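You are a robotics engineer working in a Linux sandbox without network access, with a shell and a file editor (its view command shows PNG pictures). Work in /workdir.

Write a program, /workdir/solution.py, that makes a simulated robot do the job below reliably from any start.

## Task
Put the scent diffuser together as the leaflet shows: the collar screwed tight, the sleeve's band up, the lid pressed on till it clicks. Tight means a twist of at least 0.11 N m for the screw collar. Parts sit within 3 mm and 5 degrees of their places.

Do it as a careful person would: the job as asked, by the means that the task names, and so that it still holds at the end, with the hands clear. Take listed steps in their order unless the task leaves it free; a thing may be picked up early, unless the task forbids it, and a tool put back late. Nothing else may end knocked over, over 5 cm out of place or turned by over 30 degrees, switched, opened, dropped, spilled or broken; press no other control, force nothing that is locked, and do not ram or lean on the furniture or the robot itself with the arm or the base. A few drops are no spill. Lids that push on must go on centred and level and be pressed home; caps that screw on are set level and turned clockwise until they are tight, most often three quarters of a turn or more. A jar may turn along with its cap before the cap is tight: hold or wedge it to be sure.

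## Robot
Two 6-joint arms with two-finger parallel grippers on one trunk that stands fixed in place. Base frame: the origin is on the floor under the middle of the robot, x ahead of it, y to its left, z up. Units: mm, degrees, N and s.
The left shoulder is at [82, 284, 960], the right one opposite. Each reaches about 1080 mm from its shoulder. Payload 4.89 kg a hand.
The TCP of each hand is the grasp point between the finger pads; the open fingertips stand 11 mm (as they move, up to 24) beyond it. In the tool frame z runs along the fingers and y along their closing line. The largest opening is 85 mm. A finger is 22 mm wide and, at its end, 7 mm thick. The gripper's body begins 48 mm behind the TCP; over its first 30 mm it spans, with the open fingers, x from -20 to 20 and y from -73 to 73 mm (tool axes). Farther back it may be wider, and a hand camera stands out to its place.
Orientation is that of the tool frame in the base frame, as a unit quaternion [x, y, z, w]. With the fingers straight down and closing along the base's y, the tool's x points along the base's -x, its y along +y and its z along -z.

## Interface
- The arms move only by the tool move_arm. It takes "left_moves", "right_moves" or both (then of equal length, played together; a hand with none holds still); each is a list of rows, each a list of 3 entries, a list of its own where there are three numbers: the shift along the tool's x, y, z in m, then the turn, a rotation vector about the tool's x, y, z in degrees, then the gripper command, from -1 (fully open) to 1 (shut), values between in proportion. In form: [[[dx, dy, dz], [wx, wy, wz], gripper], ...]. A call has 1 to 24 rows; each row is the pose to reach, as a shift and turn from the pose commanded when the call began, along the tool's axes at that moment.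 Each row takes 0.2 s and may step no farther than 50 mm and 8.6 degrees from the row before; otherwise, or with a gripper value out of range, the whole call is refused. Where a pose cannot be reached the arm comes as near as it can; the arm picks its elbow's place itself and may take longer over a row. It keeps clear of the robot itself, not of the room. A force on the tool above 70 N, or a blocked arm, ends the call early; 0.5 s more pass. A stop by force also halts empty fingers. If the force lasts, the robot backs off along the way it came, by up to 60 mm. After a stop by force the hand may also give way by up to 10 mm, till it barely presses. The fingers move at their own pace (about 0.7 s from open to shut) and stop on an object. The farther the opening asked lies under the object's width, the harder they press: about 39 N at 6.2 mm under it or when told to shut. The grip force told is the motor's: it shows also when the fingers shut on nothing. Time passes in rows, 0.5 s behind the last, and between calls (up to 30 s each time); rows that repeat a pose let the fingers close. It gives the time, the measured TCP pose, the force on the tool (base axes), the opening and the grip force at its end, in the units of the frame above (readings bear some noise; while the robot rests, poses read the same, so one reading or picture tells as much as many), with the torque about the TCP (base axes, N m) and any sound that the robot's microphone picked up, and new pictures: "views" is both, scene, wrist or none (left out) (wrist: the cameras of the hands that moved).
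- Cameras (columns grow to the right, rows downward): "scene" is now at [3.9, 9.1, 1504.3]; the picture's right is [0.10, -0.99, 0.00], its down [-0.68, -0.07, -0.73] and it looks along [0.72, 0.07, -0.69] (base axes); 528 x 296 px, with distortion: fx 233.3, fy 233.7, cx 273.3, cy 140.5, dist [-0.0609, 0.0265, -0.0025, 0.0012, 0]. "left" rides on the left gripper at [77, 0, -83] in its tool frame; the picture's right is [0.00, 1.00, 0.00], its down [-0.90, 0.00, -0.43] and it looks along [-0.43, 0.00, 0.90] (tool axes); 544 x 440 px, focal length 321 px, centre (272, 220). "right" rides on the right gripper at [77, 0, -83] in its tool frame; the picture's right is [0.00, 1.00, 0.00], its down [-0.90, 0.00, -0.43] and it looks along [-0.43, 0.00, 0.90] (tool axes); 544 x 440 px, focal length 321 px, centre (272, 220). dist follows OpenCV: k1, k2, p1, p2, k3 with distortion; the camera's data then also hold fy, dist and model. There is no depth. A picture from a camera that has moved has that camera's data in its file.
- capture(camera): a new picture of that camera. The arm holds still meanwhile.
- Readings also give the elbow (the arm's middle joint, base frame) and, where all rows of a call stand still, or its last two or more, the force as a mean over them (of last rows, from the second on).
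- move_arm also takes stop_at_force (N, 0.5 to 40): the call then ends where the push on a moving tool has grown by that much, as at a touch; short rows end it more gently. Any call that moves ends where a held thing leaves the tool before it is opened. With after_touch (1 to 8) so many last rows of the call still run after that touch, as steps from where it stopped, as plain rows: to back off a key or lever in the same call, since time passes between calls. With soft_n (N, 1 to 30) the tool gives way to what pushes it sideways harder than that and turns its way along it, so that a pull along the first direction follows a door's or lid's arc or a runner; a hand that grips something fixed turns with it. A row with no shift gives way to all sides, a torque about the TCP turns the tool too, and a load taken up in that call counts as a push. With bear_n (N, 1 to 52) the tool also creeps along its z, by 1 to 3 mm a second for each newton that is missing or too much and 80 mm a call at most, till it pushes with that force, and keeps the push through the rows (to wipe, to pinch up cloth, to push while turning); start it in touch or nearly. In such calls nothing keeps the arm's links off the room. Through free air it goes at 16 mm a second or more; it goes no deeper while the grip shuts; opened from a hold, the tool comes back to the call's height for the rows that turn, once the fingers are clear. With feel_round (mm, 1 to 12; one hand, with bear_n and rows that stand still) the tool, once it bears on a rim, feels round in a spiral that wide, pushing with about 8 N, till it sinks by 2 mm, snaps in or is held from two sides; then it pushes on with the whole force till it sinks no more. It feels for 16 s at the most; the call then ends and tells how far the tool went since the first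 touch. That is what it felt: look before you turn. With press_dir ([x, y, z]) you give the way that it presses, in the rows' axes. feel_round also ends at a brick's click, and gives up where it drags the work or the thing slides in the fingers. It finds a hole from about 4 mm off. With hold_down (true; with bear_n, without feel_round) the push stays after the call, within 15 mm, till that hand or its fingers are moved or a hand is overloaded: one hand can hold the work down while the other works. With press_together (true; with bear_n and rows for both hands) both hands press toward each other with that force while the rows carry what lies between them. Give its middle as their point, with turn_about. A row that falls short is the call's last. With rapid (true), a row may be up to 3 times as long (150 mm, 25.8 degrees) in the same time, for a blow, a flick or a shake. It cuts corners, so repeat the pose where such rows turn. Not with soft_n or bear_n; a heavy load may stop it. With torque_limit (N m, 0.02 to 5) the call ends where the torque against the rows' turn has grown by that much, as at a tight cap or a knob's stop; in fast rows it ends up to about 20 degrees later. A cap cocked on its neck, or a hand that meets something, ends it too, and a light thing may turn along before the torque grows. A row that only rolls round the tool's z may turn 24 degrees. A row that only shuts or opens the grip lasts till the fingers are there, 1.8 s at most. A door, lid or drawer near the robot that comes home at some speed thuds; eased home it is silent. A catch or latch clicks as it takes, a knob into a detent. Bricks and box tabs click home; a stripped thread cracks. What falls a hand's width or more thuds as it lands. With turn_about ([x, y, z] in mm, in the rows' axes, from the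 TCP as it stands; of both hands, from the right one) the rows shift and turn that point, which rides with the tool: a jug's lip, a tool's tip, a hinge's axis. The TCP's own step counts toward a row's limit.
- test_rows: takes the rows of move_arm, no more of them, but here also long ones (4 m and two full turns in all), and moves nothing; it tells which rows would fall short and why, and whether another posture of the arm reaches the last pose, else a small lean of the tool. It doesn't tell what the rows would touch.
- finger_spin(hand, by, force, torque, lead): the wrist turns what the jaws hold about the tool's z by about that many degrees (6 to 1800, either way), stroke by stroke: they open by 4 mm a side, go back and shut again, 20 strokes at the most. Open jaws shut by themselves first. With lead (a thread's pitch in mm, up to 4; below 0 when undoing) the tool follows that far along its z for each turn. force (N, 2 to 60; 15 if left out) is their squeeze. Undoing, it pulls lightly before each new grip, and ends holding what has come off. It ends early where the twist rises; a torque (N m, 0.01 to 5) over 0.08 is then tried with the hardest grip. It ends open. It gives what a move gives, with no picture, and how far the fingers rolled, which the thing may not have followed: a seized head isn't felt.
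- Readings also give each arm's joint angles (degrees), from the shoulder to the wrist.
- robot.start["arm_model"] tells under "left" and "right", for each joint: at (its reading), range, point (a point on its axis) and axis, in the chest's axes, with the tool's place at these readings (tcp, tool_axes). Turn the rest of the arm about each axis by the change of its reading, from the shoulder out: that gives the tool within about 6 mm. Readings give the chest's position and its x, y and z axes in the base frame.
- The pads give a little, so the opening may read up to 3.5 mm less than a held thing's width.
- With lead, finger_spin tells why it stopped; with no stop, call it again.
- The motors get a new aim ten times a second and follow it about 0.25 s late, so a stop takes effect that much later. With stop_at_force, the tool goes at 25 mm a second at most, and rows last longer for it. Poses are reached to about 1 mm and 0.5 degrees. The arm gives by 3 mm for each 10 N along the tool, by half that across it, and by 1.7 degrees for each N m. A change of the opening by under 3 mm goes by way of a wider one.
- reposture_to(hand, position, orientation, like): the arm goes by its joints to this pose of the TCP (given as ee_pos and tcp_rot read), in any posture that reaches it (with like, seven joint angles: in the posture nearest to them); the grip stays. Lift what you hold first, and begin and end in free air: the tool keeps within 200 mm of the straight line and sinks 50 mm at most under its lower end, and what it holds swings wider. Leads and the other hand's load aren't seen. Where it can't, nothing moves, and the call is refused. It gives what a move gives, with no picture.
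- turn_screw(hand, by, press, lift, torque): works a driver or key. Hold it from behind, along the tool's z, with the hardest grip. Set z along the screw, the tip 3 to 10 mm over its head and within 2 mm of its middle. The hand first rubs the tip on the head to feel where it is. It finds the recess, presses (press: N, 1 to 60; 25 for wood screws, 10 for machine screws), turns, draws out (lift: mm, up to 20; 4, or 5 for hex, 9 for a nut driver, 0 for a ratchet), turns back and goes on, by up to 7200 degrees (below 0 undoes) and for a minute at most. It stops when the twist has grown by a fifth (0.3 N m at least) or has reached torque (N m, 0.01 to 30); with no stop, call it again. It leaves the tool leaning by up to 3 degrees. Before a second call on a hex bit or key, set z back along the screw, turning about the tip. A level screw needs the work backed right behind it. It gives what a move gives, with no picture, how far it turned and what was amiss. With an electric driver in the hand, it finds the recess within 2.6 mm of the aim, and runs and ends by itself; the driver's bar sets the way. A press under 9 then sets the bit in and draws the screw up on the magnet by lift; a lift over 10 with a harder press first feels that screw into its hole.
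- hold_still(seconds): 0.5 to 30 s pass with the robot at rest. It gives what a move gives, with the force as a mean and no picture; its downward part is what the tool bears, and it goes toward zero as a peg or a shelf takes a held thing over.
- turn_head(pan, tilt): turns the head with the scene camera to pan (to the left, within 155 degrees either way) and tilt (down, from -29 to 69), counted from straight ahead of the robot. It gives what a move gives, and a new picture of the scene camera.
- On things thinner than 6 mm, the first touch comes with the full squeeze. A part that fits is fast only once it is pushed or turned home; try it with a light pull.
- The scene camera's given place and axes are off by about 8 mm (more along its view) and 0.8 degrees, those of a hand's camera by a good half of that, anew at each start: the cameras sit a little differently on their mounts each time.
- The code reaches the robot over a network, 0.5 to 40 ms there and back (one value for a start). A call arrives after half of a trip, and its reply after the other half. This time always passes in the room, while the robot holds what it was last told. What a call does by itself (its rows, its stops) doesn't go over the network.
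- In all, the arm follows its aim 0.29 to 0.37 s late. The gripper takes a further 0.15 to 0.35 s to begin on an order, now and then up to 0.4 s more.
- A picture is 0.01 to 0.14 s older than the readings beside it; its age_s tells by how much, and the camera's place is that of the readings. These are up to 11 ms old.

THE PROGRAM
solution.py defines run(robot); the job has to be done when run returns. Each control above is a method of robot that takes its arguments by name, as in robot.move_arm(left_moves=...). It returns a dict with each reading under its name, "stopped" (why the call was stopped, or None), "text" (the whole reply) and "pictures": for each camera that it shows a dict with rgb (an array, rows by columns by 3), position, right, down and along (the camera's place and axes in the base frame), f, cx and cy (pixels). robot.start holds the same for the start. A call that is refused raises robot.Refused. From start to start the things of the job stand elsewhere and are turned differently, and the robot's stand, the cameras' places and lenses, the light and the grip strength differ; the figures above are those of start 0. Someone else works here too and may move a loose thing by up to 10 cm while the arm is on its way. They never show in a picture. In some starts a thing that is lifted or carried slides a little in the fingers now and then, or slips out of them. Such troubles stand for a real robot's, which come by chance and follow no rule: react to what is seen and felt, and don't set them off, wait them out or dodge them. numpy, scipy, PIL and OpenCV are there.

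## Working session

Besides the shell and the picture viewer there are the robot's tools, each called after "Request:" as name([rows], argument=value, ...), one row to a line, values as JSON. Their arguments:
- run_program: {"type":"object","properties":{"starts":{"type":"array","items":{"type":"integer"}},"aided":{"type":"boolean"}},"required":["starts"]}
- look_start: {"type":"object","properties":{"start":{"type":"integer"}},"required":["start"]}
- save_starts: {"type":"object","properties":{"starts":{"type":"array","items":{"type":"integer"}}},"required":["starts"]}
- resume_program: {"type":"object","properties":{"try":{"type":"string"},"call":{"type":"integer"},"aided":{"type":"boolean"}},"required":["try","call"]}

Start 0 reads:
clock: 0.0
left_ee_pos: [605.8, 372.9, 1056.1]
left_tcp_rot: [0.0, 1.0, 0.0, 0.0]
left_force: [0.2, -0.5, 0.0]
left_wrist_torque: [-0.02, 0.0, -0.02]
left_finger_gap: 85.3
left_finger_force: 0.0
left_joint angles: [-9.2, 6.5, 0.0, 95.9, 102.4, 90.0, -9.2]
left_elbow: [110.3, 420.6, 1382.6]
right_ee_pos: [674.1, -247.0, 1053.0]
right_tcp_rot: [0.0, 1.0, 0.0, 0.0]
right_force: [0.1, -0.8, 0.0]
right_wrist_torque: [0.0, 0.0, -0.01]
right_finger_gap: 85.1
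right_finger_force: 0.2
right_joint angles: [3.6, 18.9, 0.0, 81.0, 99.9, 90.0, 3.6]
right_elbow: [197.2, -403.7, 1361.5]
chest position: [-0.1, 0.1, 960.1]
chest axes: [[1.0, 0.0, 0.0], [0.0, 1.0, 0.0], [0.0, 0.0, 1.0]]
head pan, tilt: [5.8, 43.3]
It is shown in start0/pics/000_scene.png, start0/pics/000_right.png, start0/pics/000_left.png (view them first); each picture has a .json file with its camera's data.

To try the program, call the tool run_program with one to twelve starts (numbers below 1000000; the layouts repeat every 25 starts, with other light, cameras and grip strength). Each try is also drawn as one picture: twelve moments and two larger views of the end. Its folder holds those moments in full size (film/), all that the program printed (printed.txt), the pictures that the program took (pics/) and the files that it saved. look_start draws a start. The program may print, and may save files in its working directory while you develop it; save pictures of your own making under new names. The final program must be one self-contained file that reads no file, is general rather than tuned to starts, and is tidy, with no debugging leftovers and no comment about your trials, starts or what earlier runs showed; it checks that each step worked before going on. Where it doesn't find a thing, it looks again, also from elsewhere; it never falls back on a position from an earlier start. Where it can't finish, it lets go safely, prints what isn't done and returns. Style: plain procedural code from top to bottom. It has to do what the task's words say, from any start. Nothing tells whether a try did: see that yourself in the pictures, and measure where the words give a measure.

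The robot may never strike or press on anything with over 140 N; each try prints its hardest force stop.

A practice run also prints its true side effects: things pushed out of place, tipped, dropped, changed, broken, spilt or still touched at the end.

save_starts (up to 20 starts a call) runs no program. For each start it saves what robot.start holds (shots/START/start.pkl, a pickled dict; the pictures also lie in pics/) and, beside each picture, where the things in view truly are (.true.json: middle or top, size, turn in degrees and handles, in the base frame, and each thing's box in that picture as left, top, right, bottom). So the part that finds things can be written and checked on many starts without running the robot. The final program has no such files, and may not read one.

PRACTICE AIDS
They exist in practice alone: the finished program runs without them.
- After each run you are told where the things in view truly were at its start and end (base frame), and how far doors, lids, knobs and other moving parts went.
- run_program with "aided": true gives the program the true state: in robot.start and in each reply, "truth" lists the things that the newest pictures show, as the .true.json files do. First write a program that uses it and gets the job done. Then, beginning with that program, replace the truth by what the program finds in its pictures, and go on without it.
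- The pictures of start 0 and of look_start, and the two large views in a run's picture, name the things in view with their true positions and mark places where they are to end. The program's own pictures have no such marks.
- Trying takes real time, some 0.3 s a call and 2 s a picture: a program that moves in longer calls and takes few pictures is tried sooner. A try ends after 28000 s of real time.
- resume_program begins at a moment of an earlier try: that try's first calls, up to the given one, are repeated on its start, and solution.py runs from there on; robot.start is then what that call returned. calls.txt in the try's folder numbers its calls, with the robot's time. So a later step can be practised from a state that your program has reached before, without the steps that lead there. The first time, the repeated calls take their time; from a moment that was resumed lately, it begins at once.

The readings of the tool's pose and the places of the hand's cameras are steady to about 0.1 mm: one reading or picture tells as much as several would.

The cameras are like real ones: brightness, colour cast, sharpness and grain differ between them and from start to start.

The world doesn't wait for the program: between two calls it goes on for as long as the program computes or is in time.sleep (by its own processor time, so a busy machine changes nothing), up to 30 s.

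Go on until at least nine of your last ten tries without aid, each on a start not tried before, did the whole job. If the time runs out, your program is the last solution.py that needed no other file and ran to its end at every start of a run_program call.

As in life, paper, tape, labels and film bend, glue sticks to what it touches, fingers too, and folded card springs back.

```bash
cd /workdir; ls -laR . | head -50; cat start0/pics/*.json; nproc; free -g; python3 -V; python3 -c "import numpy, scipy, cv2, PIL; print(numpy.__version__, scipy.__version__, cv2.__version__, PIL.__version__)"
```

```text
.:
total 16
drwxr-xr-x  4 agent agent 4096 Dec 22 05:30 .
drwxr-xr-x 22 root  root  4096 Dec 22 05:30 ..
drwxr-xr-x  2 agent agent 4096 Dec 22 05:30 pics
drwxr-xr-x  3 agent agent 4096 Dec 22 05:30 start0

./pics:
total 8
drwxr-xr-x 2 agent agent 4096 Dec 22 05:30 .
drwxr-xr-x 4 agent agent 4096 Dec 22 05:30 ..

./start0:
total 12
drwxr-xr-x 3 agent agent 4096 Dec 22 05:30 .
drwxr-xr-x 4 agent agent 4096 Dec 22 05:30 ..
drwxr-xr-x 2 agent agent 4096 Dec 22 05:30 pics

./start0/pics:
total 812
drwxr-xr-x 2 agent agent   4096 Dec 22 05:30 .
drwxr-xr-x 3 agent agent   4096 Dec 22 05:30 ..
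-rw-r--r-- 1 agent agent    192 Jan  1  1970 000_left.json
-rw-r--r-- 1 agent agent 279648 Jan  1  1970 000_left.png
-rw-r--r-- 1 agent agent    192 Jan  1  1970 000_right.json
-rw-r--r-- 1 agent agent 314667 Jan  1  1970 000_right.png
-rw-r--r-- 1 agent agent    269 Jan  1  1970 000_scene.json
-rw-r--r-- 1 agent agent 210676 Jan  1  1970 000_scene.png
{"position": [529.3, 373.5, 1139.7], "right": [0.001, 1.0, 0.0008], "down": [0.9025, -0.0013, 0.4307], "along": [0.4307, 0.0003, -0.9025], "f": 320.7, "cx": 272.0, "cy": 220.0, "age_s": 0.029}{"position": [597.7, -247.4, 1135.8], "right": [0.0007, 1.0, 0.001], "down": [0.9022, -0.001, 0.4313], "along": [0.4313, 0.0006, -0.9022], "f": 320.7, "cx": 272.0, "cy": 220.0, "age_s": 0.021}{"position": [3.9, 9.1, 1504.3], "right": [0.1012, -0.9949, 0.0], "down": [-0.682, -0.0694, -0.728], "along": [0.7243, 0.0737, -0.6855], "f": 233.3, "cx": 273.3, "cy": 140.5, "fy": 233.7, "dist": [-0.0609, 0.0265, -0.0025, 0.0012, 0], "model": "radial", "age_s": 0.033}2
               total        used        free      shared  buff/cache   available
Mem:               3           0           3           0           0           3
Swap:              0           0           0
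Python 3.13.15
2.3.5 1.16.1 4.12.0 12.3.0
```

View /workdir/start0/pics/000_scene.png

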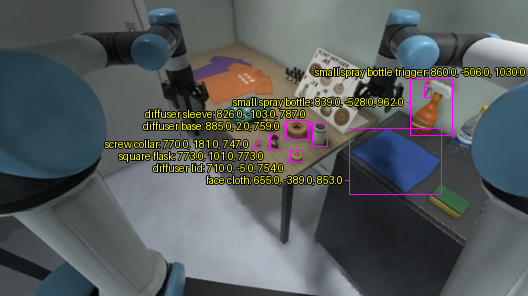

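View /workdir/start0/pics/000_right.png

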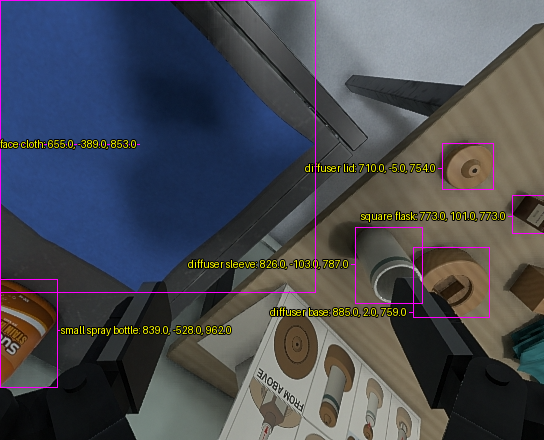

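View /workdir/start0/pics/000_left.png

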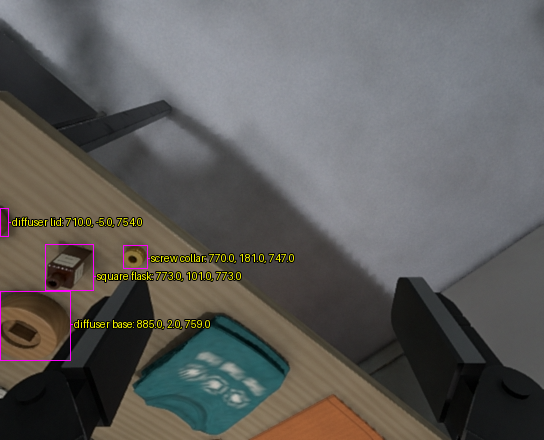

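Request:
save_starts(starts=[0,1,2,3,4,5,6,7,8,9,10,11])

```text
shots/0: start.pkl, pics/000_scene.true.json, pics/000_right.true.json, pics/000_left.true.json
shots/1: start.pkl, pics/000_scene.true.json, pics/000_right.true.json, pics/000_left.true.json
shots/2: start.pkl, pics/000_scene.true.json, pics/000_right.true.json, pics/000_left.true.json
shots/3: start.pkl, pics/000_scene.true.json, pics/000_right.true.json, pics/000_left.true.json
shots/4: start.pkl, pics/000_scene.true.json, pics/000_right.true.json, pics/000_left.true.json
shots/5: start.pkl, pics/000_scene.true.json, pics/000_right.true.json, pics/000_left.true.json
shots/6: start.pkl, pics/000_scene.true.json, pics/000_right.true.json, pics/000_left.true.json
shots/7: start.pkl, pics/000_scene.true.json, pics/000_right.true.json, pics/000_left.true.json
shots/8: start.pkl, pics/000_scene.true.json, pics/000_right.true.json, pics/000_left.true.json
shots/9: start.pkl, pics/000_scene.true.json, pics/000_right.true.json, pics/000_left.true.json
shots/10: start.pkl, pics/000_scene.true.json, pics/000_right.true.json, pics/000_left.true.json
shots/11: start.pkl, pics/000_scene.true.json, pics/000_right.true.json, pics/000_left.true.json
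```

Request:
look_start(start=1)

```text
clock: 0.0
left_ee_pos: [572.2, 267.0, 1096.1]
left_tcp_rot: [0.0, 1.0, 0.0, 0.0]
left_force: [0.1, -0.1, -0.5]
left_wrist_torque: [-0.01, -0.01, -0.02]
left_finger_gap: 85.2
left_finger_force: 0.0
left_joint angles: [2.1, 3.8, 0.0, 92.9, 96.7, 90.0, 2.1]
left_elbow: [86.8, 412.1, 1385.3]
right_ee_pos: [562.3, -216.4, 1065.5]
right_tcp_rot: [0.0, 1.0, 0.0, 0.0]
right_force: [-0.5, -0.3, -0.4]
right_wrist_torque: [0.0, 0.02, 0.01]
right_finger_gap: 85.3
right_finger_force: 0.0
right_joint angles: [7.8, 5.5, 0.0, 95.6, 101.1, 90.0, 7.8]
right_elbow: [98.2, -409.6, 1383.4]
chest position: [-0.1, -0.1, 960.1]
chest axes: [[1.0, -0.0004, 0.0], [0.0004, 1.0, 0.0], [0.0, 0.0, 1.0]]
head pan, tilt: [-3.8, 42.3]
pictures: runs/002_start1/pics/000_scene.png, runs/002_start1/pics/000_right.png, runs/002_start1/pics/000_left.png
```

```bash
cd /workdir; ls -R shots/0 runs; for f in shots/0/pics/*.true.json; do echo $f; cat $f; echo; done; python3 -c "
import pickle
s=pickle.load(open('shots/0/start.pkl','rb'))
for k,v in s.items():
    if k=='pictures':
        for c,p in v.items():
            print(c,{a:(b if a!='rgb' else b.shape) for a,b in p.items()})
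    else: print(k,':',v)
"
```

```text
runs:
002_start1

runs/002_start1:
pics

runs/002_start1/pics:
000_left.json
000_left.png
000_right.json
000_right.png
000_scene.json
000_scene.png

shots/0:
pics
start.pkl

shots/0/pics:
000_left.json
000_left.png
000_left.true.json
000_right.json
000_right.png
000_right.true.json
000_scene.json
000_scene.png
000_scene.true.json
shots/0/pics/000_left.true.json
{"time_s": 0.0, "things": [{"name": "diffuser base", "centre": [885.0, 2.0, 759.0], "size": [104.0, 104.0, 38.0], "yaw": 48.0, "tilt": 0, "foot_top_z": [740.0, 778.0], "box": [0, 291, 70, 360]}, {"name": "square flask", "centre": [773.0, 101.0, 773.0], "size": [32.0, 32.0, 66.0], "yaw": 160.0, "tilt": 0, "foot_top_z": [740.0, 806.0], "box": [45, 244, 93, 290]}, {"name": "diffuser sleeve", "centre": [826.0, -103.0, 787.0], "size": [56.0, 56.0, 95.0], "yaw": -132.0, "tilt": 0, "foot_top_z": [740.0, 835.0]}, {"name": "screw collar", "centre": [770.0, 181.0, 747.0], "size": [28.0, 28.0, 15.0], "yaw": 95.0, "tilt": 0, "foot_top_z": [740.0, 755.0], "box": [123, 245, 147, 268]}, {"name": "diffuser lid", "centre": [710.0, -5.0, 754.0], "size": [56.0, 56.0, 29.0], "yaw": -131.0, "tilt": 0, "foot_top_z": [740.0, 769.0], "box": [0, 208, 8, 236]}, {"name": "face cloth", "centre": [655.0, -389.0, 853.0], "corners": [[482.0, -379.0, 854.0], [651.0, -557.0, 853.0], [826.0, -389.0, 854.0], [657.0, -210.0, 853.0]], "top_z": 855.0, "own_corners": [[657.0, -210.0, 853.0], [482.0, -379.0, 854.0], [651.0, -557.0, 853.0], [826.0, -389.0, 854.0]], "lies_open": 1.0}, {"name": "small spray bottle trigger", "centre": [860.0, -506.0, 1030.0], "handles": [[865.0, -501.0, 1025.0]], "moves": "turns", "axis": [-0.71, 0.71, 0.0], "pivot": [857.0, -509.0, 1053.0], "now": -0.0, "shut_open": [0.0, 20.0]}, {"name":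 "small spray bottle", "centre": [839.0, -528.0, 962.0], "size": [99.0, 52.0, 225.0], "yaw": -135.0, "tilt": 0, "foot_top_z": [850.0, 1075.0]}]}
shots/0/pics/000_right.true.json
{"time_s": 0.0, "things": [{"name": "diffuser base", "centre": [885.0, 2.0, 759.0], "size": [104.0, 104.0, 38.0], "yaw": 48.0, "tilt": 0, "foot_top_z": [740.0, 778.0], "box": [413, 247, 489, 317]}, {"name": "square flask", "centre": [773.0, 101.0, 773.0], "size": [32.0, 32.0, 66.0], "yaw": 160.0, "tilt": 0, "foot_top_z": [740.0, 806.0], "box": [512, 195, 544, 233]}, {"name": "diffuser sleeve", "centre": [826.0, -103.0, 787.0], "size": [56.0, 56.0, 95.0], "yaw": -132.0, "tilt": 0, "foot_top_z": [740.0, 835.0], "box": [355, 227, 422, 303]}, {"name": "screw collar", "centre": [770.0, 181.0, 747.0], "size": [28.0, 28.0, 15.0], "yaw": 95.0, "tilt": 0, "foot_top_z": [740.0, 755.0]}, {"name": "diffuser lid", "centre": [710.0, -5.0, 754.0], "size": [56.0, 56.0, 29.0], "yaw": -131.0, "tilt": 0, "foot_top_z": [740.0, 769.0], "box": [442, 143, 493, 189]}, {"name": "face cloth", "centre": [655.0, -389.0, 853.0], "corners": [[482.0, -379.0, 854.0], [651.0, -557.0, 853.0], [826.0, -389.0, 854.0], [657.0, -210.0, 853.0]], "top_z": 855.0, "own_corners": [[657.0, -210.0, 853.0], [482.0, -379.0, 854.0], [651.0, -557.0, 853.0], [826.0, -389.0, 854.0]], "lies_open": 1.0, "box": [0, 0, 315, 292]}, {"name": "small spray bottle trigger", "centre": [860.0, -506.0, 1030.0], "handles": [[865.0, -501.0, 1025.0]], "moves": "turns", "axis": [-0.71, 0.71, 0.0], "pivot": [857.0, -509.0, 1053.0], "now": -0.0, "shut_open": [0.0, 20.0]}, {"name": "small spray bottle", "centre": [839.0, -528.0, 962.0], "size": [99.0, 52.0, 225.0], "yaw": -135.0, "tilt": 0, "foot_top_z": [850.0, 1075.0], "box": [0, 279, 57, 387]}]}
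shots/0/pics/000_scene.true.json
{"time_s": 0.0, "things": [{"name": "diffuser base", "centre": [885.0, 2.0, 759.0], "size": [104.0, 104.0, 38.0], "yaw": 48.0, "tilt": 0, "foot_top_z": [740.0, 778.0], "box": [286, 120, 308, 139]}, {"name": "square flask", "centre": [773.0, 101.0, 773.0], "size": [32.0, 32.0, 66.0], "yaw": 160.0, "tilt": 0, "foot_top_z": [740.0, 806.0], "box": [270, 134, 279, 149]}, {"name": "diffuser sleeve", "centre": [826.0, -103.0, 787.0], "size": [56.0, 56.0, 95.0], "yaw": -132.0, "tilt": 0, "foot_top_z": [740.0, 835.0], "box": [312, 123, 327, 146]}, {"name": "screw collar", "centre": [770.0, 181.0, 747.0], "size": [28.0, 28.0, 15.0], "yaw": 95.0, "tilt": 0, "foot_top_z": [740.0, 755.0], "box": [255, 140, 261, 147]}, {"name": "diffuser lid", "centre": [710.0, -5.0, 754.0], "size": [56.0, 56.0, 29.0], "yaw": -131.0, "tilt": 0, "foot_top_z": [740.0, 769.0], "box": [290, 150, 303, 161]}, {"name": "face cloth", "centre": [655.0, -389.0, 853.0], "corners": [[482.0, -379.0, 854.0], [651.0, -557.0, 853.0], [826.0, -389.0, 854.0], [657.0, -210.0, 853.0]], "top_z": 855.0, "own_corners": [[657.0, -210.0, 853.0], [482.0, -379.0, 854.0], [651.0, -557.0, 853.0], [826.0, -389.0, 854.0]], "lies_open": 1.0, "box": [349, 128, 441, 194]}, {"name": "small spray bottle trigger", "centre": [860.0, -506.0, 1030.0], "handles": [[865.0, -501.0, 1025.0]], "moves": "turns", "axis": [-0.71, 0.71, 0.0], "pivot": [857.0, -509.0, 1053.0], "now": -0.0, "shut_open": [0.0, 20.0], "box": [424, 87, 431, 97]}, {"name": "small spray bottle", "centre": [839.0, -528.0, 962.0], "size": [99.0, 52.0, 225.0], "yaw": -135.0, "tilt": 0, "foot_top_z": [850.0, 1075.0], "box": [410, 79, 452, 135]}]}
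stopped : None
text : clock: 0.0
left_ee_pos: [605.8, 372.9, 1056.1]
left_tcp_rot: [0.0, 1.0, 0.0, 0.0]
left_force: [0.2, -0.5, 0.0]
left_wrist_torque: [-0.02, 0.0, -0.02]
left_finger_gap: 85.3
left_finger_force: 0.0
left_joint angles: [-9.2, 6.5, 0.0, 95.9, 102.4, 90.0, -9.2]
left_elbow: [110.3, 420.6, 1382.6]
right_ee_pos: [674.1, -247.0, 1053.0]
right_tcp_rot: [0.0, 1.0, 0.0, 0.0]
right_force: [0.1, -0.8, 0.0]
right_wrist_torque: [0.0, 0.0, -0.01]
right_finger_gap: 85.1
right_finger_force: 0.2
right_joint angles: [3.6, 18.9, 0.0, 81.0, 99.9, 90.0, 3.6]
right_elbow: [197.2, -403.7, 1361.5]
chest position: [-0.1, 0.1, 960.1]
chest axes: [[1.0, 0.0, 0.0], [0.0, 1.0, 0.0], [0.0, 0.0, 1.0]]
head pan, tilt: [5.8, 43.3]
clock : 0.0
left_ee_pos : [605.8, 372.9, 1056.1]
left_tcp_rot : [0.0, 1.0, 0.0, 0.0]
left_force : [0.2, -0.5, 0.0]
left_wrist_torque : [-0.02, 0.0, -0.02]
left_finger_gap : 85.3
left_finger_force : 0.0
left_joint angles : [-9.2, 6.5, 0.0, 95.9, 102.4, 90.0, -9.2]
left_elbow : [110.3, 420.6, 1382.6]
right_ee_pos : [674.1, -247.0, 1053.0]
right_tcp_rot : [0.0, 1.0, 0.0, 0.0]
right_force : [0.1, -0.8, 0.0]
right_wrist_torque : [0.0, 0.0, -0.01]
right_finger_gap : 85.1
right_finger_force : 0.2
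right_joint angles : [3.6, 18.9, 0.0, 81.0, 99.9, 90.0, 3.6]
right_elbow : [197.2, -403.7, 1361.5]
chest position : [-0.1, 0.1, 960.1]
chest axes : [[1.0, 0.0, 0.0], [0.0, 1.0, 0.0], [0.0, 0.0, 1.0]]
head pan, tilt : [5.8, 43.3]
scene {'position': array([   3.9,    9.1, 1504.3]), 'right': array([ 0.1012, -0.9949,  0.    ]), 'down': array([-0.682 , -0.0694, -0.728 ]), 'along': array([ 0.7243,  0.0737, -0.6855]), 'f': 233.3, 'cx': 273.3, 'cy': 140.5, 'fy': 233.7, 'dist': array([-0.0609,  0.0265, -0.0025,  0.0012,  0.    ]), 'model': 'radial', 'age_s': 0.033, 'rgb': (296, 528, 3)}
right {'position': array([ 597.7, -247.4, 1135.8]), 'right': array([7.e-04, 1.e+00, 1.e-03]), 'down': array([ 0.9022, -0.001 ,  0.4313]), 'along': array([ 4.313e-01,  6.000e-04, -9.022e-01]), 'f': 320.7, 'cx': 272.0, 'cy': 220.0, 'age_s': 0.021, 'rgb': (440, 544, 3)}
left {'position': array([ 529.3,  373.5, 1139.7]), 'right': array([1.e-03, 1.e+00, 8.e-04]), 'down': array([ 0.9025, -0.0013,  0.4307]), 'along': array([ 4.307e-01,  3.000e-04, -9.025e-01]), 'f': 320.7, 'cx': 272.0, 'cy': 220.0, 'age_s': 0.029, 'rgb': (440, 544, 3)}
arm_model : {'left': {'at': [-9.24, 6.51, 0.0, 95.89, 102.4, 90.0, -9.24], 'range': [[-170.0, 170.0], [-95.0, 112.0], [0.0, 0.0], [2.0, 164.0], [-66.0, 273.0], [-170.0, 170.0], [-175.0, 175.0]], 'point': [[60.0, 420.0, 0.0], [82.2, 283.8, 0.0], [82.2, 283.8, 0.0], [108.7, 420.8, 422.3], [486.6, 482.3, 338.1], [507.0, 356.9, 338.1], [605.7, 373.0, 238.1]], 'axis': [[0.0, 0.0, -1.0], [-0.1605, 0.987, 0.0], [0.0, 0.0, 0.0], [-0.1605, 0.987, 0.0], [0.1605, -0.987, 0.0], [0.987, 0.1605, 0.0], [0.0, 0.0001, 1.0]], 'slides': [False, False, False, False, False, False, False], 'tcp': [605.7, 373.0, 96.1], 'tool_axes': [[-1.0, 0.0, 0.0], [0.0, 1.0, -0.0001], [0.0, -0.0001, -1.0]]},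 'right': {'at': [3.62, 18.86, 0.0, 81.02, 99.91, 90.0, 3.62], 'range': [[-170.0, 170.0], [-95.0, 112.0], [0.0, 0.0], [2.0, 164.0], [-66.0, 273.0], [-170.0, 170.0], [-175.0, 175.0]], 'point': [[60.0, -420.0, 0.0], [51.3, -282.3, 0.0], [51.3, -282.3, 0.0], [196.7, -404.3, 402.2], [582.1, -379.9, 334.9], [574.1, -253.2, 334.9], [673.9, -246.8, 234.9]], 'axis': [[0.0, 0.0, 1.0], [-0.0632, 0.998, 0.0], [0.0, 0.0, 0.0], [-0.0632, 0.998, 0.0], [0.0632, -0.998, 0.0], [-0.998, -0.0632, -0.0004], [0.0004, 0.0001, -1.0]], 'slides': [False, False, False, False, False, False, False], 'tcp': [674.0, -246.8, 92.9], 'tool_axes': [[-1.0, 0.0, -0.0004], [0.0, 1.0, 0.0001], [0.0004, 0.0001, -1.0]]}}
```

Request:
save_starts(starts=[12,13,14,15,16,17,18,19,20,21,22,23,24])

```text
shots/12: start.pkl, pics/000_scene.true.json, pics/000_right.true.json, pics/000_left.true.json
shots/13: start.pkl, pics/000_scene.true.json, pics/000_right.true.json, pics/000_left.true.json
shots/14: start.pkl, pics/000_scene.true.json, pics/000_right.true.json, pics/000_left.true.json
shots/15: start.pkl, pics/000_scene.true.json, pics/000_right.true.json, pics/000_left.true.json
shots/16: start.pkl, pics/000_scene.true.json, pics/000_right.true.json, pics/000_left.true.json
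shots/17: start.pkl, pics/000_scene.true.json, pics/000_right.true.json, pics/000_left.true.json
shots/18: start.pkl, pics/000_scene.true.json, pics/000_right.true.json, pics/000_left.true.json
shots/19: start.pkl, pics/000_scene.true.json, pics/000_right.true.json, pics/000_left.true.json
shots/20: start.pkl, pics/000_scene.true.json, pics/000_right.true.json, pics/000_left.true.json
shots/21: start.pkl, pics/000_scene.true.json, pics/000_right.true.json, pics/000_left.true.json
shots/22: start.pkl, pics/000_scene.true.json, pics/000_right.true.json, pics/000_left.true.json
shots/23: start.pkl, pics/000_scene.true.json, pics/000_right.true.json, pics/000_left.true.json
shots/24: start.pkl, pics/000_scene.true.json, pics/000_right.true.json, pics/000_left.true.json
```

```bash
cd /workdir; mkdir -p dev; cat > dev/summ.py <<'E'
import json,pickle,numpy as np
from PIL import Image
ims=[]
for s in range(25):
    t=json.load(open(f'shots/{s}/pics/000_scene.true.json'))['things']
    st=pickle.load(open(f'shots/{s}/start.pkl','rb'))
    print(s, st['head pan, tilt'], st['left_ee_pos'], st['right_ee_pos'], st['chest position'])
    for x in t:
        print('    ',x['name'],x['centre'],x.get('size'),x.get('yaw'),x.get('tilt'),x.get('foot_top_z'), 'box' in x)
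    ims.append(st['pictures']['scene']['rgb'])
print([i.shape for i in ims])
E
python3 dev/summ.py
```

```text
0 [5.8, 43.3] [605.8, 372.9, 1056.1] [674.1, -247.0, 1053.0] [-0.1, 0.1, 960.1]
     diffuser base [885.0, 2.0, 759.0] [104.0, 104.0, 38.0] 48.0 0 [740.0, 778.0] True
     square flask [773.0, 101.0, 773.0] [32.0, 32.0, 66.0] 160.0 0 [740.0, 806.0] True
     diffuser sleeve [826.0, -103.0, 787.0] [56.0, 56.0, 95.0] -132.0 0 [740.0, 835.0] True
     screw collar [770.0, 181.0, 747.0] [28.0, 28.0, 15.0] 95.0 0 [740.0, 755.0] True
     diffuser lid [710.0, -5.0, 754.0] [56.0, 56.0, 29.0] -131.0 0 [740.0, 769.0] True
     face cloth [655.0, -389.0, 853.0] None None None None True
     small spray bottle trigger [860.0, -506.0, 1030.0] None None None None True
     small spray bottle [839.0, -528.0, 962.0] [99.0, 52.0, 225.0] -135.0 0 [850.0, 1075.0] True
1 [-3.8, 42.3] [572.2, 267.0, 1096.1] [562.3, -216.4, 1065.5] [-0.1, -0.1, 960.1]
     diffuser base [860.0, -49.0, 759.0] [104.0, 104.0, 38.0] -97.0 0 [740.0, 778.0] True
     square flask [728.0, -91.0, 773.0] [32.0, 32.0, 66.0] 68.0 0 [740.0, 806.0] True
     diffuser sleeve [934.0, -185.0, 787.0] [56.0, 56.0, 95.0] 81.0 0 [740.0, 835.0] True
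     screw collar [704.0, 19.0, 747.0] [28.0, 28.0, 15.0] -133.0 0 [740.0, 755.0] True
     diffuser lid [784.0, -155.0, 754.0] [56.0, 56.0, 29.0] -90.0 0 [740.0, 769.0] True
     folded teal t-shirt [776.0, 252.0, 771.0] [189.0, 229.0, 21.0] -89.0 0 [761.0, 782.0] True
     folded teal t-shirt [774.0, 255.0, 750.0] [189.0, 229.0, 21.0] -91.0 0 [738.0, 762.0] True
2 [-2.5, 43.6] [528.7, 185.7, 1070.2] [656.9, -231.4, 1021.1] [0.1, 0.1, 959.8]
     diffuser base [784.0, -31.0, 759.0] [104.0, 104.0, 38.0] -48.0 0 [740.0, 778.0] True
     square flask [692.0, -83.0, 773.0] [32.0, 32.0, 66.0] 138.0 0 [740.0, 806.0] True
     mist nozzle [930.0, -39.0, 782.0] [17.0, 17.0, 70.0] 113.0 0 [747.0, 817.0] False
     diffuser sleeve [805.0, -156.0, 787.0] [56.0, 56.0, 95.0] 44.0 0 [740.0, 835.0] True
     screw collar [617.0, 30.0, 747.0] [28.0, 28.0, 15.0] 49.0 0 [740.0, 755.0] True
     diffuser lid [686.0, 68.0, 754.0] [56.0, 56.0, 29.0] -57.0 0 [740.0, 769.0] True
     face cloth [619.0, -424.0, 853.0] None None None None True
     small spray bottle trigger [825.0, -541.0, 1030.0] None None None None True
     small spray bottle [803.0, -563.0, 962.0] [99.0, 52.0, 225.0] -135.0 0 [850.0, 1075.0] True
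     drying block [930.0, -39.0, 765.0] [50.0, 50.0, 50.0] -157.0 0 [740.0, 790.0] True
     leaflet [1046.0, -183.0, 873.0] [420.0, 193.0, 265.0] -135.0 0 [740.0, 1005.0] True
3 [6.9, 42.6] [648.7, 348.2, 1051.5] [602.8, -134.5, 997.5] [-0.0, -0.0, 960.0]
     diffuser base [873.0, 122.0, 759.0] [104.0, 104.0, 38.0] -54.0 0 [740.0, 778.0] True
     square flask [840.0, -77.0, 773.0] [32.0, 32.0, 66.0] 158.0 0 [740.0, 806.0] True
     mist nozzle [939.0, 12.0, 782.0] [17.0, 17.0, 70.0] 159.0 0 [747.0, 817.0] False
     diffuser sleeve [776.0, 20.0, 787.0] [56.0, 56.0, 95.0] -7.0 0 [740.0, 835.0] True
     screw collar [753.0, 193.0, 747.0] [28.0, 28.0, 15.0] -138.0 0 [740.0, 755.0] True
     diffuser lid [915.0, -108.0, 754.0] [56.0, 56.0, 29.0] -117.0 0 [740.0, 769.0] True
     face cloth [655.0, -389.0, 853.0] None None None None True
     drying block [939.0, 12.0, 765.0] [50.0, 50.0, 50.0] -111.0 0 [740.0, 790.0] True
4 [5.0, 43.7] [555.1, 268.7, 1063.9] [521.0, -207.2, 1097.0] [-0.0, -0.1, 959.9]
     diffuser base [737.0, -72.0, 759.0] [104.0, 104.0, 38.0] -81.0 0 [740.0, 778.0] True
     square flask [712.0, 66.0, 773.0] [32.0, 32.0, 66.0] 110.0 0 [740.0, 806.0] True
     mist nozzle [974.0, 64.0, 782.0] [17.0, 17.0, 70.0] -153.0 0 [747.0, 817.0] False
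     diffuser sleeve [865.0, -71.0, 787.0] [56.0, 56.0, 95.0] -173.0 0 [740.0, 835.0] True
     screw collar [788.0, 74.0, 747.0] [28.0, 28.0, 15.0] -130.0 0 [740.0, 755.0] False
     diffuser lid [864.0, 83.0, 754.0] [56.0, 56.0, 29.0] -158.0 0 [740.0, 769.0] True
     folded teal t-shirt [776.0, 252.0, 771.0] [189.0, 229.0, 21.0] -89.0 0 [761.0, 782.0] True
     folded teal t-shirt [774.0, 255.0, 750.0] [189.0, 229.0, 21.0] -91.0 0 [738.0, 762.0] True
5 [-4.9, 43.4] [544.0, 135.5, 1001.9] [554.3, -317.2, 1013.6] [-0.1, -0.0, 959.9]
     diffuser base [835.0, -115.0, 759.0] [104.0, 104.0, 38.0] -123.0 0 [740.0, 778.0] True
     square flask [719.0, -183.0, 773.0] [32.0, 32.0, 66.0] -94.0 0 [740.0, 806.0] True
     mist nozzle [912.0, -38.0, 782.0] [17.0, 17.0, 70.0] 119.0 0 [747.0, 817.0] False
     diffuser sleeve [718.0, 57.0, 787.0] [56.0, 56.0, 95.0] 134.0 0 [740.0, 835.0] True
     screw collar [654.0, 24.0, 747.0] [28.0, 28.0, 15.0] -7.0 0 [740.0, 755.0] True
     diffuser lid [780.0, -15.0, 754.0] [56.0, 56.0, 29.0] -44.0 0 [740.0, 769.0] True
     face cloth [619.0, -495.0, 853.0] None None None None True
     small spray bottle [803.0, -634.0, 962.0] [99.0, 52.0, 225.0] -135.0 0 [850.0, 1075.0] True
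6 [3.7, 43.7] [638.3, 245.6, 990.7] [536.6, -161.0, 1008.4] [-0.1, 0.1, 959.9]
     diffuser base [858.0, 110.0, 759.0] [104.0, 104.0, 38.0] 20.0 0 [740.0, 778.0] True
     square flask [728.0, 186.0, 773.0] [32.0, 32.0, 66.0] -85.0 0 [740.0, 806.0] True
     mist nozzle [975.0, 29.0, 782.0] [17.0, 17.0, 70.0] 169.0 0 [747.0, 817.0] False
     diffuser sleeve [877.0, -72.0, 787.0] [56.0, 56.0, 95.0] -149.0 0 [740.0, 835.0] True
     screw collar [738.0, -57.0, 747.0] [28.0, 28.0, 15.0] 51.0 0 [740.0, 755.0] True
     diffuser lid [660.0, 49.0, 754.0] [56.0, 56.0, 29.0] -63.0 0 [740.0, 769.0] True
     face cloth [655.0, -389.0, 853.0] None None None None True
     folded teal t-shirt [1010.0, 266.0, 771.0] [189.0, 229.0, 21.0] -134.0 0 [761.0, 782.0] True
     folded teal t-shirt [1011.0, 269.0, 750.0] [189.0, 229.0, 21.0] -136.0 0 [738.0, 762.0] True
7 [-1.1, 44.3] [616.2, 269.6, 1037.7] [526.4, -192.5, 1016.8] [0.1, 0.1, 960.0]
     diffuser base [863.0, -70.0, 759.0] [104.0, 104.0, 38.0] -46.0 0 [740.0, 778.0] True
     square flask [611.0, 13.0, 773.0] [32.0, 32.0, 66.0] -109.0 0 [740.0, 806.0] True
     diffuser sleeve [734.0, -139.0, 787.0] [56.0, 56.0, 95.0] -105.0 0 [740.0, 835.0] True
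     screw collar [807.0, 135.0, 747.0] [28.0, 28.0, 15.0] 2.0 0 [740.0, 755.0] True
     diffuser lid [770.0, 57.0, 754.0] [56.0, 56.0, 29.0] 12.0 0 [740.0, 769.0] True
     face cloth [619.0, -424.0, 853.0] None None None None True
     drying block [900.0, 74.0, 765.0] [50.0, 50.0, 50.0] -161.0 0 [740.0, 790.0] True
     folded teal t-shirt [974.0, 231.0, 771.0] [189.0, 229.0, 21.0] -134.0 0 [761.0, 782.0] True
8 [-7.0, 45.5] [548.0, 117.8, 1021.2] [555.6, -371.1, 1001.8] [-0.1, -0.0, 959.9]
     diffuser base [713.0, -109.0, 759.0] [104.0, 104.0, 38.0] 60.0 0 [740.0, 778.0] True
     square flask [826.0, 72.0, 773.0] [32.0, 32.0, 66.0] 5.0 0 [740.0, 806.0] True
     mist nozzle [922.0, -36.0, 782.0] [17.0, 17.0, 70.0] 171.0 0 [747.0, 817.0] False
     diffuser sleeve [785.0, -212.0, 787.0] [56.0, 56.0, 95.0] -93.0 0 [740.0, 835.0] True
     screw collar [569.0, -32.0, 747.0] [28.0, 28.0, 15.0] 107.0 0 [740.0, 755.0] True
     diffuser lid [614.0, 32.0, 754.0] [56.0, 56.0, 29.0] 47.0 0 [740.0, 769.0] True
     face cloth [584.0, -459.0, 853.0] None None None None True
     small spray bottle [768.0, -598.0, 962.0] [99.0, 52.0, 225.0] -135.0 0 [850.0, 1075.0] True
9 [-1.4, 43.6] [723.7, 322.0, 1000.2] [573.9, -365.7, 1083.9] [0.3, -0.1, 959.9]
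     diffuser base [793.0, 70.0, 759.0] [104.0, 104.0, 38.0] -53.0 0 [740.0, 778.0] True
     square flask [808.0, -190.0, 773.0] [32.0, 32.0, 66.0] -101.0 0 [740.0, 806.0] True
     diffuser sleeve [672.0, -27.0, 787.0] [56.0, 56.0, 95.0] 61.0 0 [740.0, 835.0] True
     screw collar [847.0, -265.0, 747.0] [28.0, 28.0, 15.0] -27.0 0 [740.0, 755.0] False
     diffuser lid [824.0, -70.0, 754.0] [56.0, 56.0, 29.0] -155.0 0 [740.0, 769.0] True
     face cloth [619.0, -495.0, 853.0] None None None None True
     folded teal t-shirt [974.0, 160.0, 771.0] [189.0, 229.0, 21.0] -134.0 0 [761.0, 782.0] True
     small spray bottle [803.0, -634.0, 962.0] [99.0, 52.0, 225.0] -135.0 0 [850.0, 1075.0] True
     folded teal t-shirt [975.0, 163.0, 750.0] [189.0, 229.0, 21.0] -136.0 0 [738.0, 762.0] True
10 [-10.0, 48.3] [538.5, 156.1, 1003.2] [525.6, -326.7, 1082.1] [0.1, -0.0, 960.1]
     diffuser base [772.0, -124.0, 759.0] [104.0, 104.0, 38.0] -134.0 0 [740.0, 778.0] True
     square flask [564.0, -76.0, 773.0] [32.0, 32.0, 66.0] 80.0 0 [740.0, 806.0] True
     mist nozzle [817.0, 1.0, 782.0] [17.0, 17.0, 70.0] 138.0 0 [747.0, 817.0] False
     diffuser sleeve [662.0, -167.0, 787.0] [56.0, 56.0, 95.0] -64.0 0 [740.0, 835.0] True
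     screw collar [706.0, 66.0, 747.0] [28.0, 28.0, 15.0] 66.0 0 [740.0, 755.0] True
     diffuser lid [701.0, -37.0, 754.0] [56.0, 56.0, 29.0] 141.0 0 [740.0, 769.0] True
     face cloth [584.0, -530.0, 853.0] None None None None True
     drying block [817.0, 1.0, 765.0] [50.0, 50.0, 50.0] -132.0 0 [740.0, 790.0] True
     small spray bottle trigger [790.0, -647.0, 1030.0] None None None None True
     small spray bottle [768.0, -669.0, 962.0] [99.0, 52.0, 225.0] -135.0 0 [850.0, 1075.0] True
11 [0.3, 43.6] [527.5, 189.6, 1090.6] [625.7, -217.8, 1068.2] [-0.1, -0.1, 960.1]
     diffuser base [760.0, -48.0, 759.0] [104.0, 104.0, 38.0] 115.0 0 [740.0, 778.0] True
     square flask [837.0, 84.0, 773.0] [32.0, 32.0, 66.0] -153.0 0 [740.0, 806.0] True
     mist nozzle [914.0, -58.0, 782.0] [17.0, 17.0, 70.0] 140.0 0 [747.0, 817.0] False
     diffuser sleeve [796.0, -182.0, 787.0] [56.0, 56.0, 95.0] 145.0 0 [740.0, 835.0] True
     screw collar [631.0, 54.0, 747.0] [28.0, 28.0, 15.0] 73.0 0 [740.0, 755.0] True
     diffuser lid [738.0, 136.0, 754.0] [56.0, 56.0, 29.0] -4.0 0 [740.0, 769.0] True
     face cloth [584.0, -459.0, 853.0] None None None None True
     small spray bottle trigger [790.0, -577.0, 1030.0] None None None None True
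     small spray bottle [768.0, -598.0, 962.0] [99.0, 52.0, 225.0] -135.0 0 [850.0, 1075.0] True
     drying block [914.0, -58.0, 765.0] [50.0, 50.0, 50.0] -130.0 0 [740.0, 790.0] True
12 [0.6, 48.7] [548.8, 114.3, 1053.8] [554.8, -286.6, 1084.0] [-0.1, -0.0, 960.0]
     diffuser base [765.0, -97.0, 759.0] [104.0, 104.0, 38.0] -132.0 0 [740.0, 778.0] True
     square flask [651.0, -36.0, 773.0] [32.0, 32.0, 66.0] -76.0 0 [740.0, 806.0] True
     mist nozzle [860.0, -17.0, 782.0] [17.0, 17.0, 70.0] 129.0 0 [747.0, 817.0] False
     diffuser sleeve [867.0, -186.0, 787.0] [56.0, 56.0, 95.0] -29.0 0 [740.0, 835.0] True
     screw collar [593.0, -121.0, 747.0] [28.0, 28.0, 15.0] 70.0 0 [740.0, 755.0] True
     diffuser lid [534.0, -33.0, 754.0] [56.0, 56.0, 29.0] -81.0 0 [740.0, 769.0] True
     face cloth [549.0, -495.0, 853.0] None None None None True
     small spray bottle trigger [754.0, -612.0, 1030.0] None None None None True
     small spray bottle [733.0, -634.0, 962.0] [99.0, 52.0, 225.0] -135.0 0 [850.0, 1075.0] True
     drying block [860.0, -17.0, 765.0] [50.0, 50.0, 50.0] -141.0 0 [740.0, 790.0] True
13 [-4.9, 47.6] [692.8, 328.2, 998.4] [589.3, -297.7, 1068.4] [0.1, 0.0, 959.9]
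     diffuser base [678.0, -47.0, 759.0] [104.0, 104.0, 38.0] -44.0 0 [740.0, 778.0] True
     square flask [701.0, 115.0, 773.0] [32.0, 32.0, 66.0] 17.0 0 [740.0, 806.0] True
     mist nozzle [828.0, -43.0, 782.0] [17.0, 17.0, 70.0] 146.0 0 [747.0, 817.0] False
     diffuser sleeve [727.0, -166.0, 787.0] [56.0, 56.0, 95.0] -136.0 0 [740.0, 835.0] True
     screw collar [744.0, 64.0, 747.0] [28.0, 28.0, 15.0] 86.0 0 [740.0, 755.0] True
     diffuser lid [563.0, -96.0, 754.0] [56.0, 56.0, 29.0] -167.0 0 [740.0, 769.0] True
     face cloth [549.0, -495.0, 853.0] None None None None True
     folded teal t-shirt [904.0, 160.0, 771.0] [189.0, 229.0, 21.0] -134.0 0 [761.0, 782.0] True
     small spray bottle trigger [754.0, -612.0, 1030.0] None None None None True
     folded teal t-shirt [905.0, 163.0, 750.0] [189.0, 229.0, 21.0] -136.0 0 [738.0, 762.0] True
     small spray bottle [733.0, -634.0, 962.0] [99.0, 52.0, 225.0] -135.0 0 [850.0, 1075.0] True
14 [-0.7, 43.8] [607.8, 317.5, 1071.2] [635.0, -286.4, 1028.8] [0.0, 0.1, 959.8]
     diffuser base [839.0, -50.0, 759.0] [104.0, 104.0, 38.0] -85.0 0 [740.0, 778.0] True
     square flask [746.0, 39.0, 773.0] [32.0, 32.0, 66.0] 166.0 0 [740.0, 806.0] True
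     diffuser sleeve [954.0, -77.0, 787.0] [56.0, 56.0, 95.0] -111.0 0 [740.0, 835.0] True
     screw collar [661.0, 26.0, 747.0] [28.0, 28.0, 15.0] 10.0 0 [740.0, 755.0] True
     diffuser lid [667.0, -164.0, 754.0] [56.0, 56.0, 29.0] -127.0 0 [740.0, 769.0] True
     folded teal t-shirt [776.0, 252.0, 771.0] [189.0, 229.0, 21.0] -89.0 0 [761.0, 782.0] True
     folded teal t-shirt [774.0, 255.0, 750.0] [189.0, 229.0, 21.0] -91.0 0 [738.0, 762.0] True
     face cloth [988.0, -462.0, 853.0] None None None None True
15 [-0.9, 43.5] [619.4, 297.3, 998.7] [540.4, -282.5, 1061.6] [0.0, 0.0, 960.0]
     diffuser base [732.0, -49.0, 759.0] [104.0, 104.0, 38.0] -166.0 0 [740.0, 778.0] True
     square flask [982.0, -11.0, 773.0] [32.0, 32.0, 66.0] 14.0 0 [740.0, 806.0] True
     mist nozzle [861.0, 31.0, 782.0] [17.0, 17.0, 70.0] 133.0 0 [747.0, 817.0] False
     diffuser sleeve [907.0, -156.0, 787.0] [56.0, 56.0, 95.0] 100.0 0 [740.0, 835.0] True
     screw collar [720.0, 113.0, 747.0] [28.0, 28.0, 15.0] -2.0 0 [740.0, 755.0] True
     diffuser lid [796.0, 91.0, 754.0] [56.0, 56.0, 29.0] 121.0 0 [740.0, 769.0] True
     face cloth [584.0, -459.0, 853.0] None None None None True
     folded teal t-shirt [939.0, 195.0, 771.0] [189.0, 229.0, 21.0] -134.0 0 [761.0, 782.0] True
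     small spray bottle [768.0, -598.0, 962.0] [99.0, 52.0, 225.0] -135.0 0 [850.0, 1075.0] True
     folded teal t-shirt [940.0, 199.0, 750.0] [189.0, 229.0, 21.0] -136.0 0 [738.0, 762.0] True
     drying block [861.0, 31.0, 765.0] [50.0, 50.0, 50.0] -137.0 0 [740.0, 790.0] True
16 [-6.1, 45.8] [552.3, 94.4, 995.4] [692.7, -354.1, 1022.2] [-0.2, 0.0, 960.0]
     diffuser base [814.0, -165.0, 759.0] [104.0, 104.0, 38.0] -114.0 0 [740.0, 778.0] True
     square flask [752.0, -66.0, 773.0] [32.0, 32.0, 66.0] -48.0 0 [740.0, 806.0] True
     mist nozzle [842.0, -30.0, 782.0] [17.0, 17.0, 70.0] 148.0 0 [747.0, 817.0] False
     diffuser sleeve [657.0, -177.0, 787.0] [56.0, 56.0, 95.0] -54.0 0 [740.0, 835.0] True
     screw collar [568.0, -87.0, 747.0] [28.0, 28.0, 15.0] -149.0 0 [740.0, 755.0] True
     diffuser lid [654.0, 60.0, 754.0] [56.0, 56.0, 29.0] 165.0 0 [740.0, 769.0] True
     face cloth [549.0, -495.0, 853.0] None None None None True
     small spray bottle trigger [754.0, -612.0, 1030.0] None None None None True
     small spray bottle [733.0, -634.0, 962.0] [99.0, 52.0, 225.0] -135.0 0 [850.0, 1075.0] True
     leaflet [988.0, -245.0, 873.0] [420.0, 193.0, 265.0] -135.0 0 [740.0, 1005.0] True
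     drying block [842.0, -30.0, 765.0] [50.0, 50.0, 50.0] -122.0 0 [740.0, 790.0] True
     folded teal t-shirt [904.0, 160.0, 771.0] [189.0, 229.0, 21.0] -134.0 0 [761.0, 782.0] True
     folded teal t-shirt [905.0, 163.0, 750.0] [189.0, 229.0, 21.0] -136.0 0 [738.0, 762.0] True
17 [-7.6, 43.7] [601.8, 197.5, 1081.0] [593.7, -253.0, 1040.9] [-0.0, 0.3, 960.2]
     diffuser base [755.0, -65.0, 759.0] [104.0, 104.0, 38.0] -122.0 0 [740.0, 778.0] True
     square flask [840.0, -131.0, 773.0] [32.0, 32.0, 66.0] 127.0 0 [740.0, 806.0] True
     diffuser sleeve [971.0, -47.0, 787.0] [56.0, 56.0, 95.0] -111.0 0 [740.0, 835.0] True
     screw collar [834.0, 72.0, 747.0] [28.0, 28.0, 15.0] 137.0 0 [740.0, 755.0] True
     diffuser lid [761.0, 90.0, 754.0] [56.0, 56.0, 29.0] 52.0 0 [740.0, 769.0] True
     face cloth [584.0, -459.0, 853.0] None None None None True
     small spray bottle trigger [790.0, -577.0, 1030.0] None None None None True
     small spray bottle [768.0, -598.0, 962.0] [99.0, 52.0, 225.0] -135.0 0 [850.0, 1075.0] True
18 [4.0, 41.3] [583.4, 197.1, 1063.1] [584.1, -220.9, 1077.7] [-0.1, 0.0, 960.0]
     diffuser base [851.0, -1.0, 759.0] [104.0, 104.0, 38.0] -119.0 0 [740.0, 778.0] True
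     square flask [839.0, 136.0, 773.0] [32.0, 32.0, 66.0] -31.0 0 [740.0, 806.0] True
     mist nozzle [1012.0, 40.0, 782.0] [17.0, 17.0, 70.0] 116.0 0 [747.0, 817.0] False
     diffuser sleeve [717.0, -23.0, 787.0] [56.0, 56.0, 95.0] -45.0 0 [740.0, 835.0] True
     screw collar [907.0, -152.0, 747.0] [28.0, 28.0, 15.0] 1.0 0 [740.0, 755.0] True
     diffuser lid [804.0, 219.0, 754.0] [56.0, 56.0, 29.0] 16.0 0 [740.0, 769.0] True
     face cloth [655.0, -389.0, 853.0] None None None None True
     small spray bottle [839.0, -528.0, 962.0] [99.0, 52.0, 225.0] -135.0 0 [850.0, 1075.0] True
19 [-0.3, 44.9] [506.4, 240.4, 1081.1] [714.4, -369.8, 1033.2] [-0.0, -0.1, 959.9]
     diffuser base [720.0, -58.0, 759.0] [104.0, 104.0, 38.0] -11.0 0 [740.0, 778.0] True
     square flask [862.0, -158.0, 773.0] [32.0, 32.0, 66.0] -65.0 0 [740.0, 806.0] True
     mist nozzle [887.0, -60.0, 782.0] [17.0, 17.0, 70.0] 153.0 0 [747.0, 817.0] False
     diffuser sleeve [749.0, 134.0, 787.0] [56.0, 56.0, 95.0] -12.0 0 [740.0, 835.0] True
     screw collar [650.0, 51.0, 747.0] [28.0, 28.0, 15.0] 149.0 0 [740.0, 755.0] True
     diffuser lid [775.0, -223.0, 754.0] [56.0, 56.0, 29.0] 91.0 0 [740.0, 769.0] True
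     face cloth [584.0, -459.0, 853.0] None None None None True
     small spray bottle [768.0, -598.0, 962.0] [99.0, 52.0, 225.0] -135.0 0 [850.0, 1075.0] True
     leaflet [1016.0, -215.0, 873.0] [420.0, 193.0, 265.0] -133.0 0 [740.0, 1005.0] True
     drying block [887.0, -60.0, 765.0] [50.0, 50.0, 50.0] -117.0 0 [740.0, 790.0] True
20 [-6.2, 42.6] [634.2, 200.6, 1016.0] [705.9, -390.4, 1012.8] [-0.2, -0.1, 960.1]
     diffuser base [911.0, -132.0, 759.0] [104.0, 104.0, 38.0] -22.0 0 [740.0, 778.0] True
     square flask [807.0, 46.0, 773.0] [32.0, 32.0, 66.0] -103.0 0 [740.0, 806.0] True
     diffuser sleeve [845.0, -249.0, 787.0] [56.0, 56.0, 95.0] -13.0 0 [740.0, 835.0] True
     screw collar [880.0, 111.0, 747.0] [28.0, 28.0, 15.0] 54.0 0 [740.0, 755.0] True
     diffuser lid [711.0, -41.0, 754.0] [56.0, 56.0, 29.0] 81.0 0 [740.0, 769.0] True
     face cloth [690.0, -495.0, 853.0] None None None None True
     small spray bottle [874.0, -634.0, 962.0] [99.0, 52.0, 225.0] -135.0 0 [850.0, 1075.0] True
     drying block [843.0, -24.0, 765.0] [50.0, 50.0, 50.0] -171.0 0 [740.0, 790.0] True
21 [-3.7, 43.7] [669.7, 232.1, 989.5] [536.4, -264.4, 1035.5] [-0.1, -0.1, 959.8]
     diffuser base [804.0, -32.0, 759.0] [104.0, 104.0, 38.0] -98.0 0 [740.0, 778.0] True
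     square flask [683.0, -74.0, 773.0] [32.0, 32.0, 66.0] 149.0 0 [740.0, 806.0] True
     mist nozzle [907.0, 94.0, 782.0] [17.0, 17.0, 70.0] -166.0 0 [747.0, 817.0] False
     diffuser sleeve [791.0, -163.0, 787.0] [56.0, 56.0, 95.0] 158.0 0 [740.0, 835.0] True
     screw collar [918.0, -100.0, 747.0] [28.0, 28.0, 15.0] 84.0 0 [740.0, 755.0] True
     diffuser lid [680.0, -143.0, 754.0] [56.0, 56.0, 29.0] -179.0 0 [740.0, 769.0] True
     folded teal t-shirt [776.0, 252.0, 771.0] [189.0, 229.0, 21.0] -89.0 0 [761.0, 782.0] True
     folded teal t-shirt [774.0, 255.0, 750.0] [189.0, 229.0, 21.0] -91.0 0 [738.0, 762.0] True
     drying block [907.0, 94.0, 765.0] [50.0, 50.0, 50.0] -76.0 0 [740.0, 790.0] True
22 [-6.9, 42.2] [600.6, 160.2, 1008.2] [664.4, -254.5, 1072.8] [-0.1, -0.1, 960.0]
     diffuser base [783.0, -54.0, 759.0] [104.0, 104.0, 38.0] -116.0 0 [740.0, 778.0] True
     square flask [848.0, -143.0, 773.0] [32.0, 32.0, 66.0] -144.0 0 [740.0, 806.0] True
     mist nozzle [958.0, -97.0, 782.0] [17.0, 17.0, 70.0] 100.0 0 [747.0, 817.0] False
     diffuser sleeve [722.0, 64.0, 787.0] [56.0, 56.0, 95.0] 134.0 0 [740.0, 835.0] True
     screw collar [818.0, 55.0, 747.0] [28.0, 28.0, 15.0] 173.0 0 [740.0, 755.0] False
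     diffuser lid [766.0, -267.0, 754.0] [56.0, 56.0, 29.0] -53.0 0 [740.0, 769.0] True
     face cloth [619.0, -495.0, 853.0] None None None None True
     small spray bottle [803.0, -634.0, 962.0] [99.0, 52.0, 225.0] -135.0 0 [850.0, 1075.0] True
     folded teal t-shirt [974.0, 160.0, 771.0] [189.0, 229.0, 21.0] -134.0 0 [761.0, 782.0] True
23 [-13.7, 46.0] [544.0, 135.0, 1071.8] [498.6, -375.1, 990.3] [-0.0, 0.1, 960.1]
     diffuser base [633.0, -218.0, 759.0] [104.0, 104.0, 38.0] 129.0 0 [740.0, 778.0] True
     square flask [815.0, -174.0, 773.0] [32.0, 32.0, 66.0] 137.0 0 [740.0, 806.0] True
     diffuser sleeve [784.0, -258.0, 787.0] [56.0, 56.0, 95.0] -177.0 0 [740.0, 835.0] True
     screw collar [739.0, -52.0, 747.0] [28.0, 28.0, 15.0] 159.0 0 [740.0, 755.0] True
     diffuser lid [581.0, -119.0, 754.0] [56.0, 56.0, 29.0] -35.0 0 [740.0, 769.0] True
     face cloth [549.0, -565.0, 853.0] None None None None True
     small spray bottle [733.0, -704.0, 962.0] [99.0, 52.0, 225.0] -135.0 0 [850.0, 1075.0] True
24 [-0.8, 46.1] [656.7, 222.4, 1023.2] [610.7, -396.5, 1087.6] [-0.2, 0.0, 960.1]
     diffuser base [689.0, -100.0, 759.0] [104.0, 104.0, 38.0] -20.0 0 [740.0, 778.0] True
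     square flask [681.0, 109.0, 773.0] [32.0, 32.0, 66.0] -1.0 0 [740.0, 806.0] True
     mist nozzle [915.0, -101.0, 782.0] [17.0, 17.0, 70.0] 148.0 0 [747.0, 817.0] False
     diffuser sleeve [755.0, 74.0, 787.0] [56.0, 56.0, 95.0] 40.0 0 [740.0, 835.0] True
     screw collar [792.0, -147.0, 747.0] [28.0, 28.0, 15.0] -115.0 0 [740.0, 755.0] True
     diffuser lid [590.0, 19.0, 754.0] [56.0, 56.0, 29.0] 76.0 0 [740.0, 769.0] True
     face cloth [549.0, -495.0, 853.0] None None None None True
     small spray bottle trigger [754.0, -612.0, 1030.0] None None None None True
     small spray bottle [733.0, -634.0, 962.0] [99.0, 52.0, 225.0] -135.0 0 [850.0, 1075.0] True
     folded teal t-shirt [904.0, 160.0, 771.0] [189.0, 229.0, 21.0] -134.0 0 [761.0, 782.0] True
     folded teal t-shirt [905.0, 163.0, 750.0] [189.0, 229.0, 21.0] -136.0 0 [738.0, 762.0] True
[(296, 528, 3), (296, 528, 3), (296, 528, 3), (296, 528, 3), (296, 528, 3), (296, 528, 3), (296, 528, 3), (296, 528, 3), (296, 528, 3), (296, 528, 3), (296, 528, 3), (296, 528, 3), (296, 528, 3), (296, 528, 3), (296, 528, 3), (296, 528, 3), (296, 528, 3), (296, 528, 3), (296, 528, 3), (296, 528, 3), (296, 528, 3), (296, 528, 3), (296, 528, 3), (296, 528, 3), (296, 528, 3)]
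```

```bash
cd /workdir; cat > dev/mont.py <<'E'
import sys
from PIL import Image
def mont(files,out,cols,scale=1.0,crop=None):
    ims=[Image.open(f).convert('RGB') if isinstance(f,str) else Image.fromarray(f) for f in files]
    if crop: ims=[i.crop(crop) for i in ims]
    ims=[i.resize((int(i.width*scale),int(i.height*scale)),Image.LANCZOS) for i in ims]
    w=max(i.width for i in ims);h=max(i.height for i in ims)
    rows=(len(ims)+cols-1)//cols
    M=Image.new('RGB',(w*cols,h*rows))
    for k,i in enumerate(ims): M.paste(i,((k%cols)*w,(k//cols)*h))
    M.save(out)
if __name__=='__main__':
    mont(sys.argv[4:],sys.argv[1],int(sys.argv[2]),float(sys.argv[3]))
E
python3 -c "
import sys;sys.path.insert(0,'dev')
from mont import mont
mont([f'shots/{s}/pics/000_scene.png' for s in range(9)],'dev/m.png',3,1.2)
mont([f'shots/{s}/pics/000_scene.png' for s in range(12)],'dev/m2.png',4,2.5,(180,40,380,200))
"
```

```text
(no output)
```

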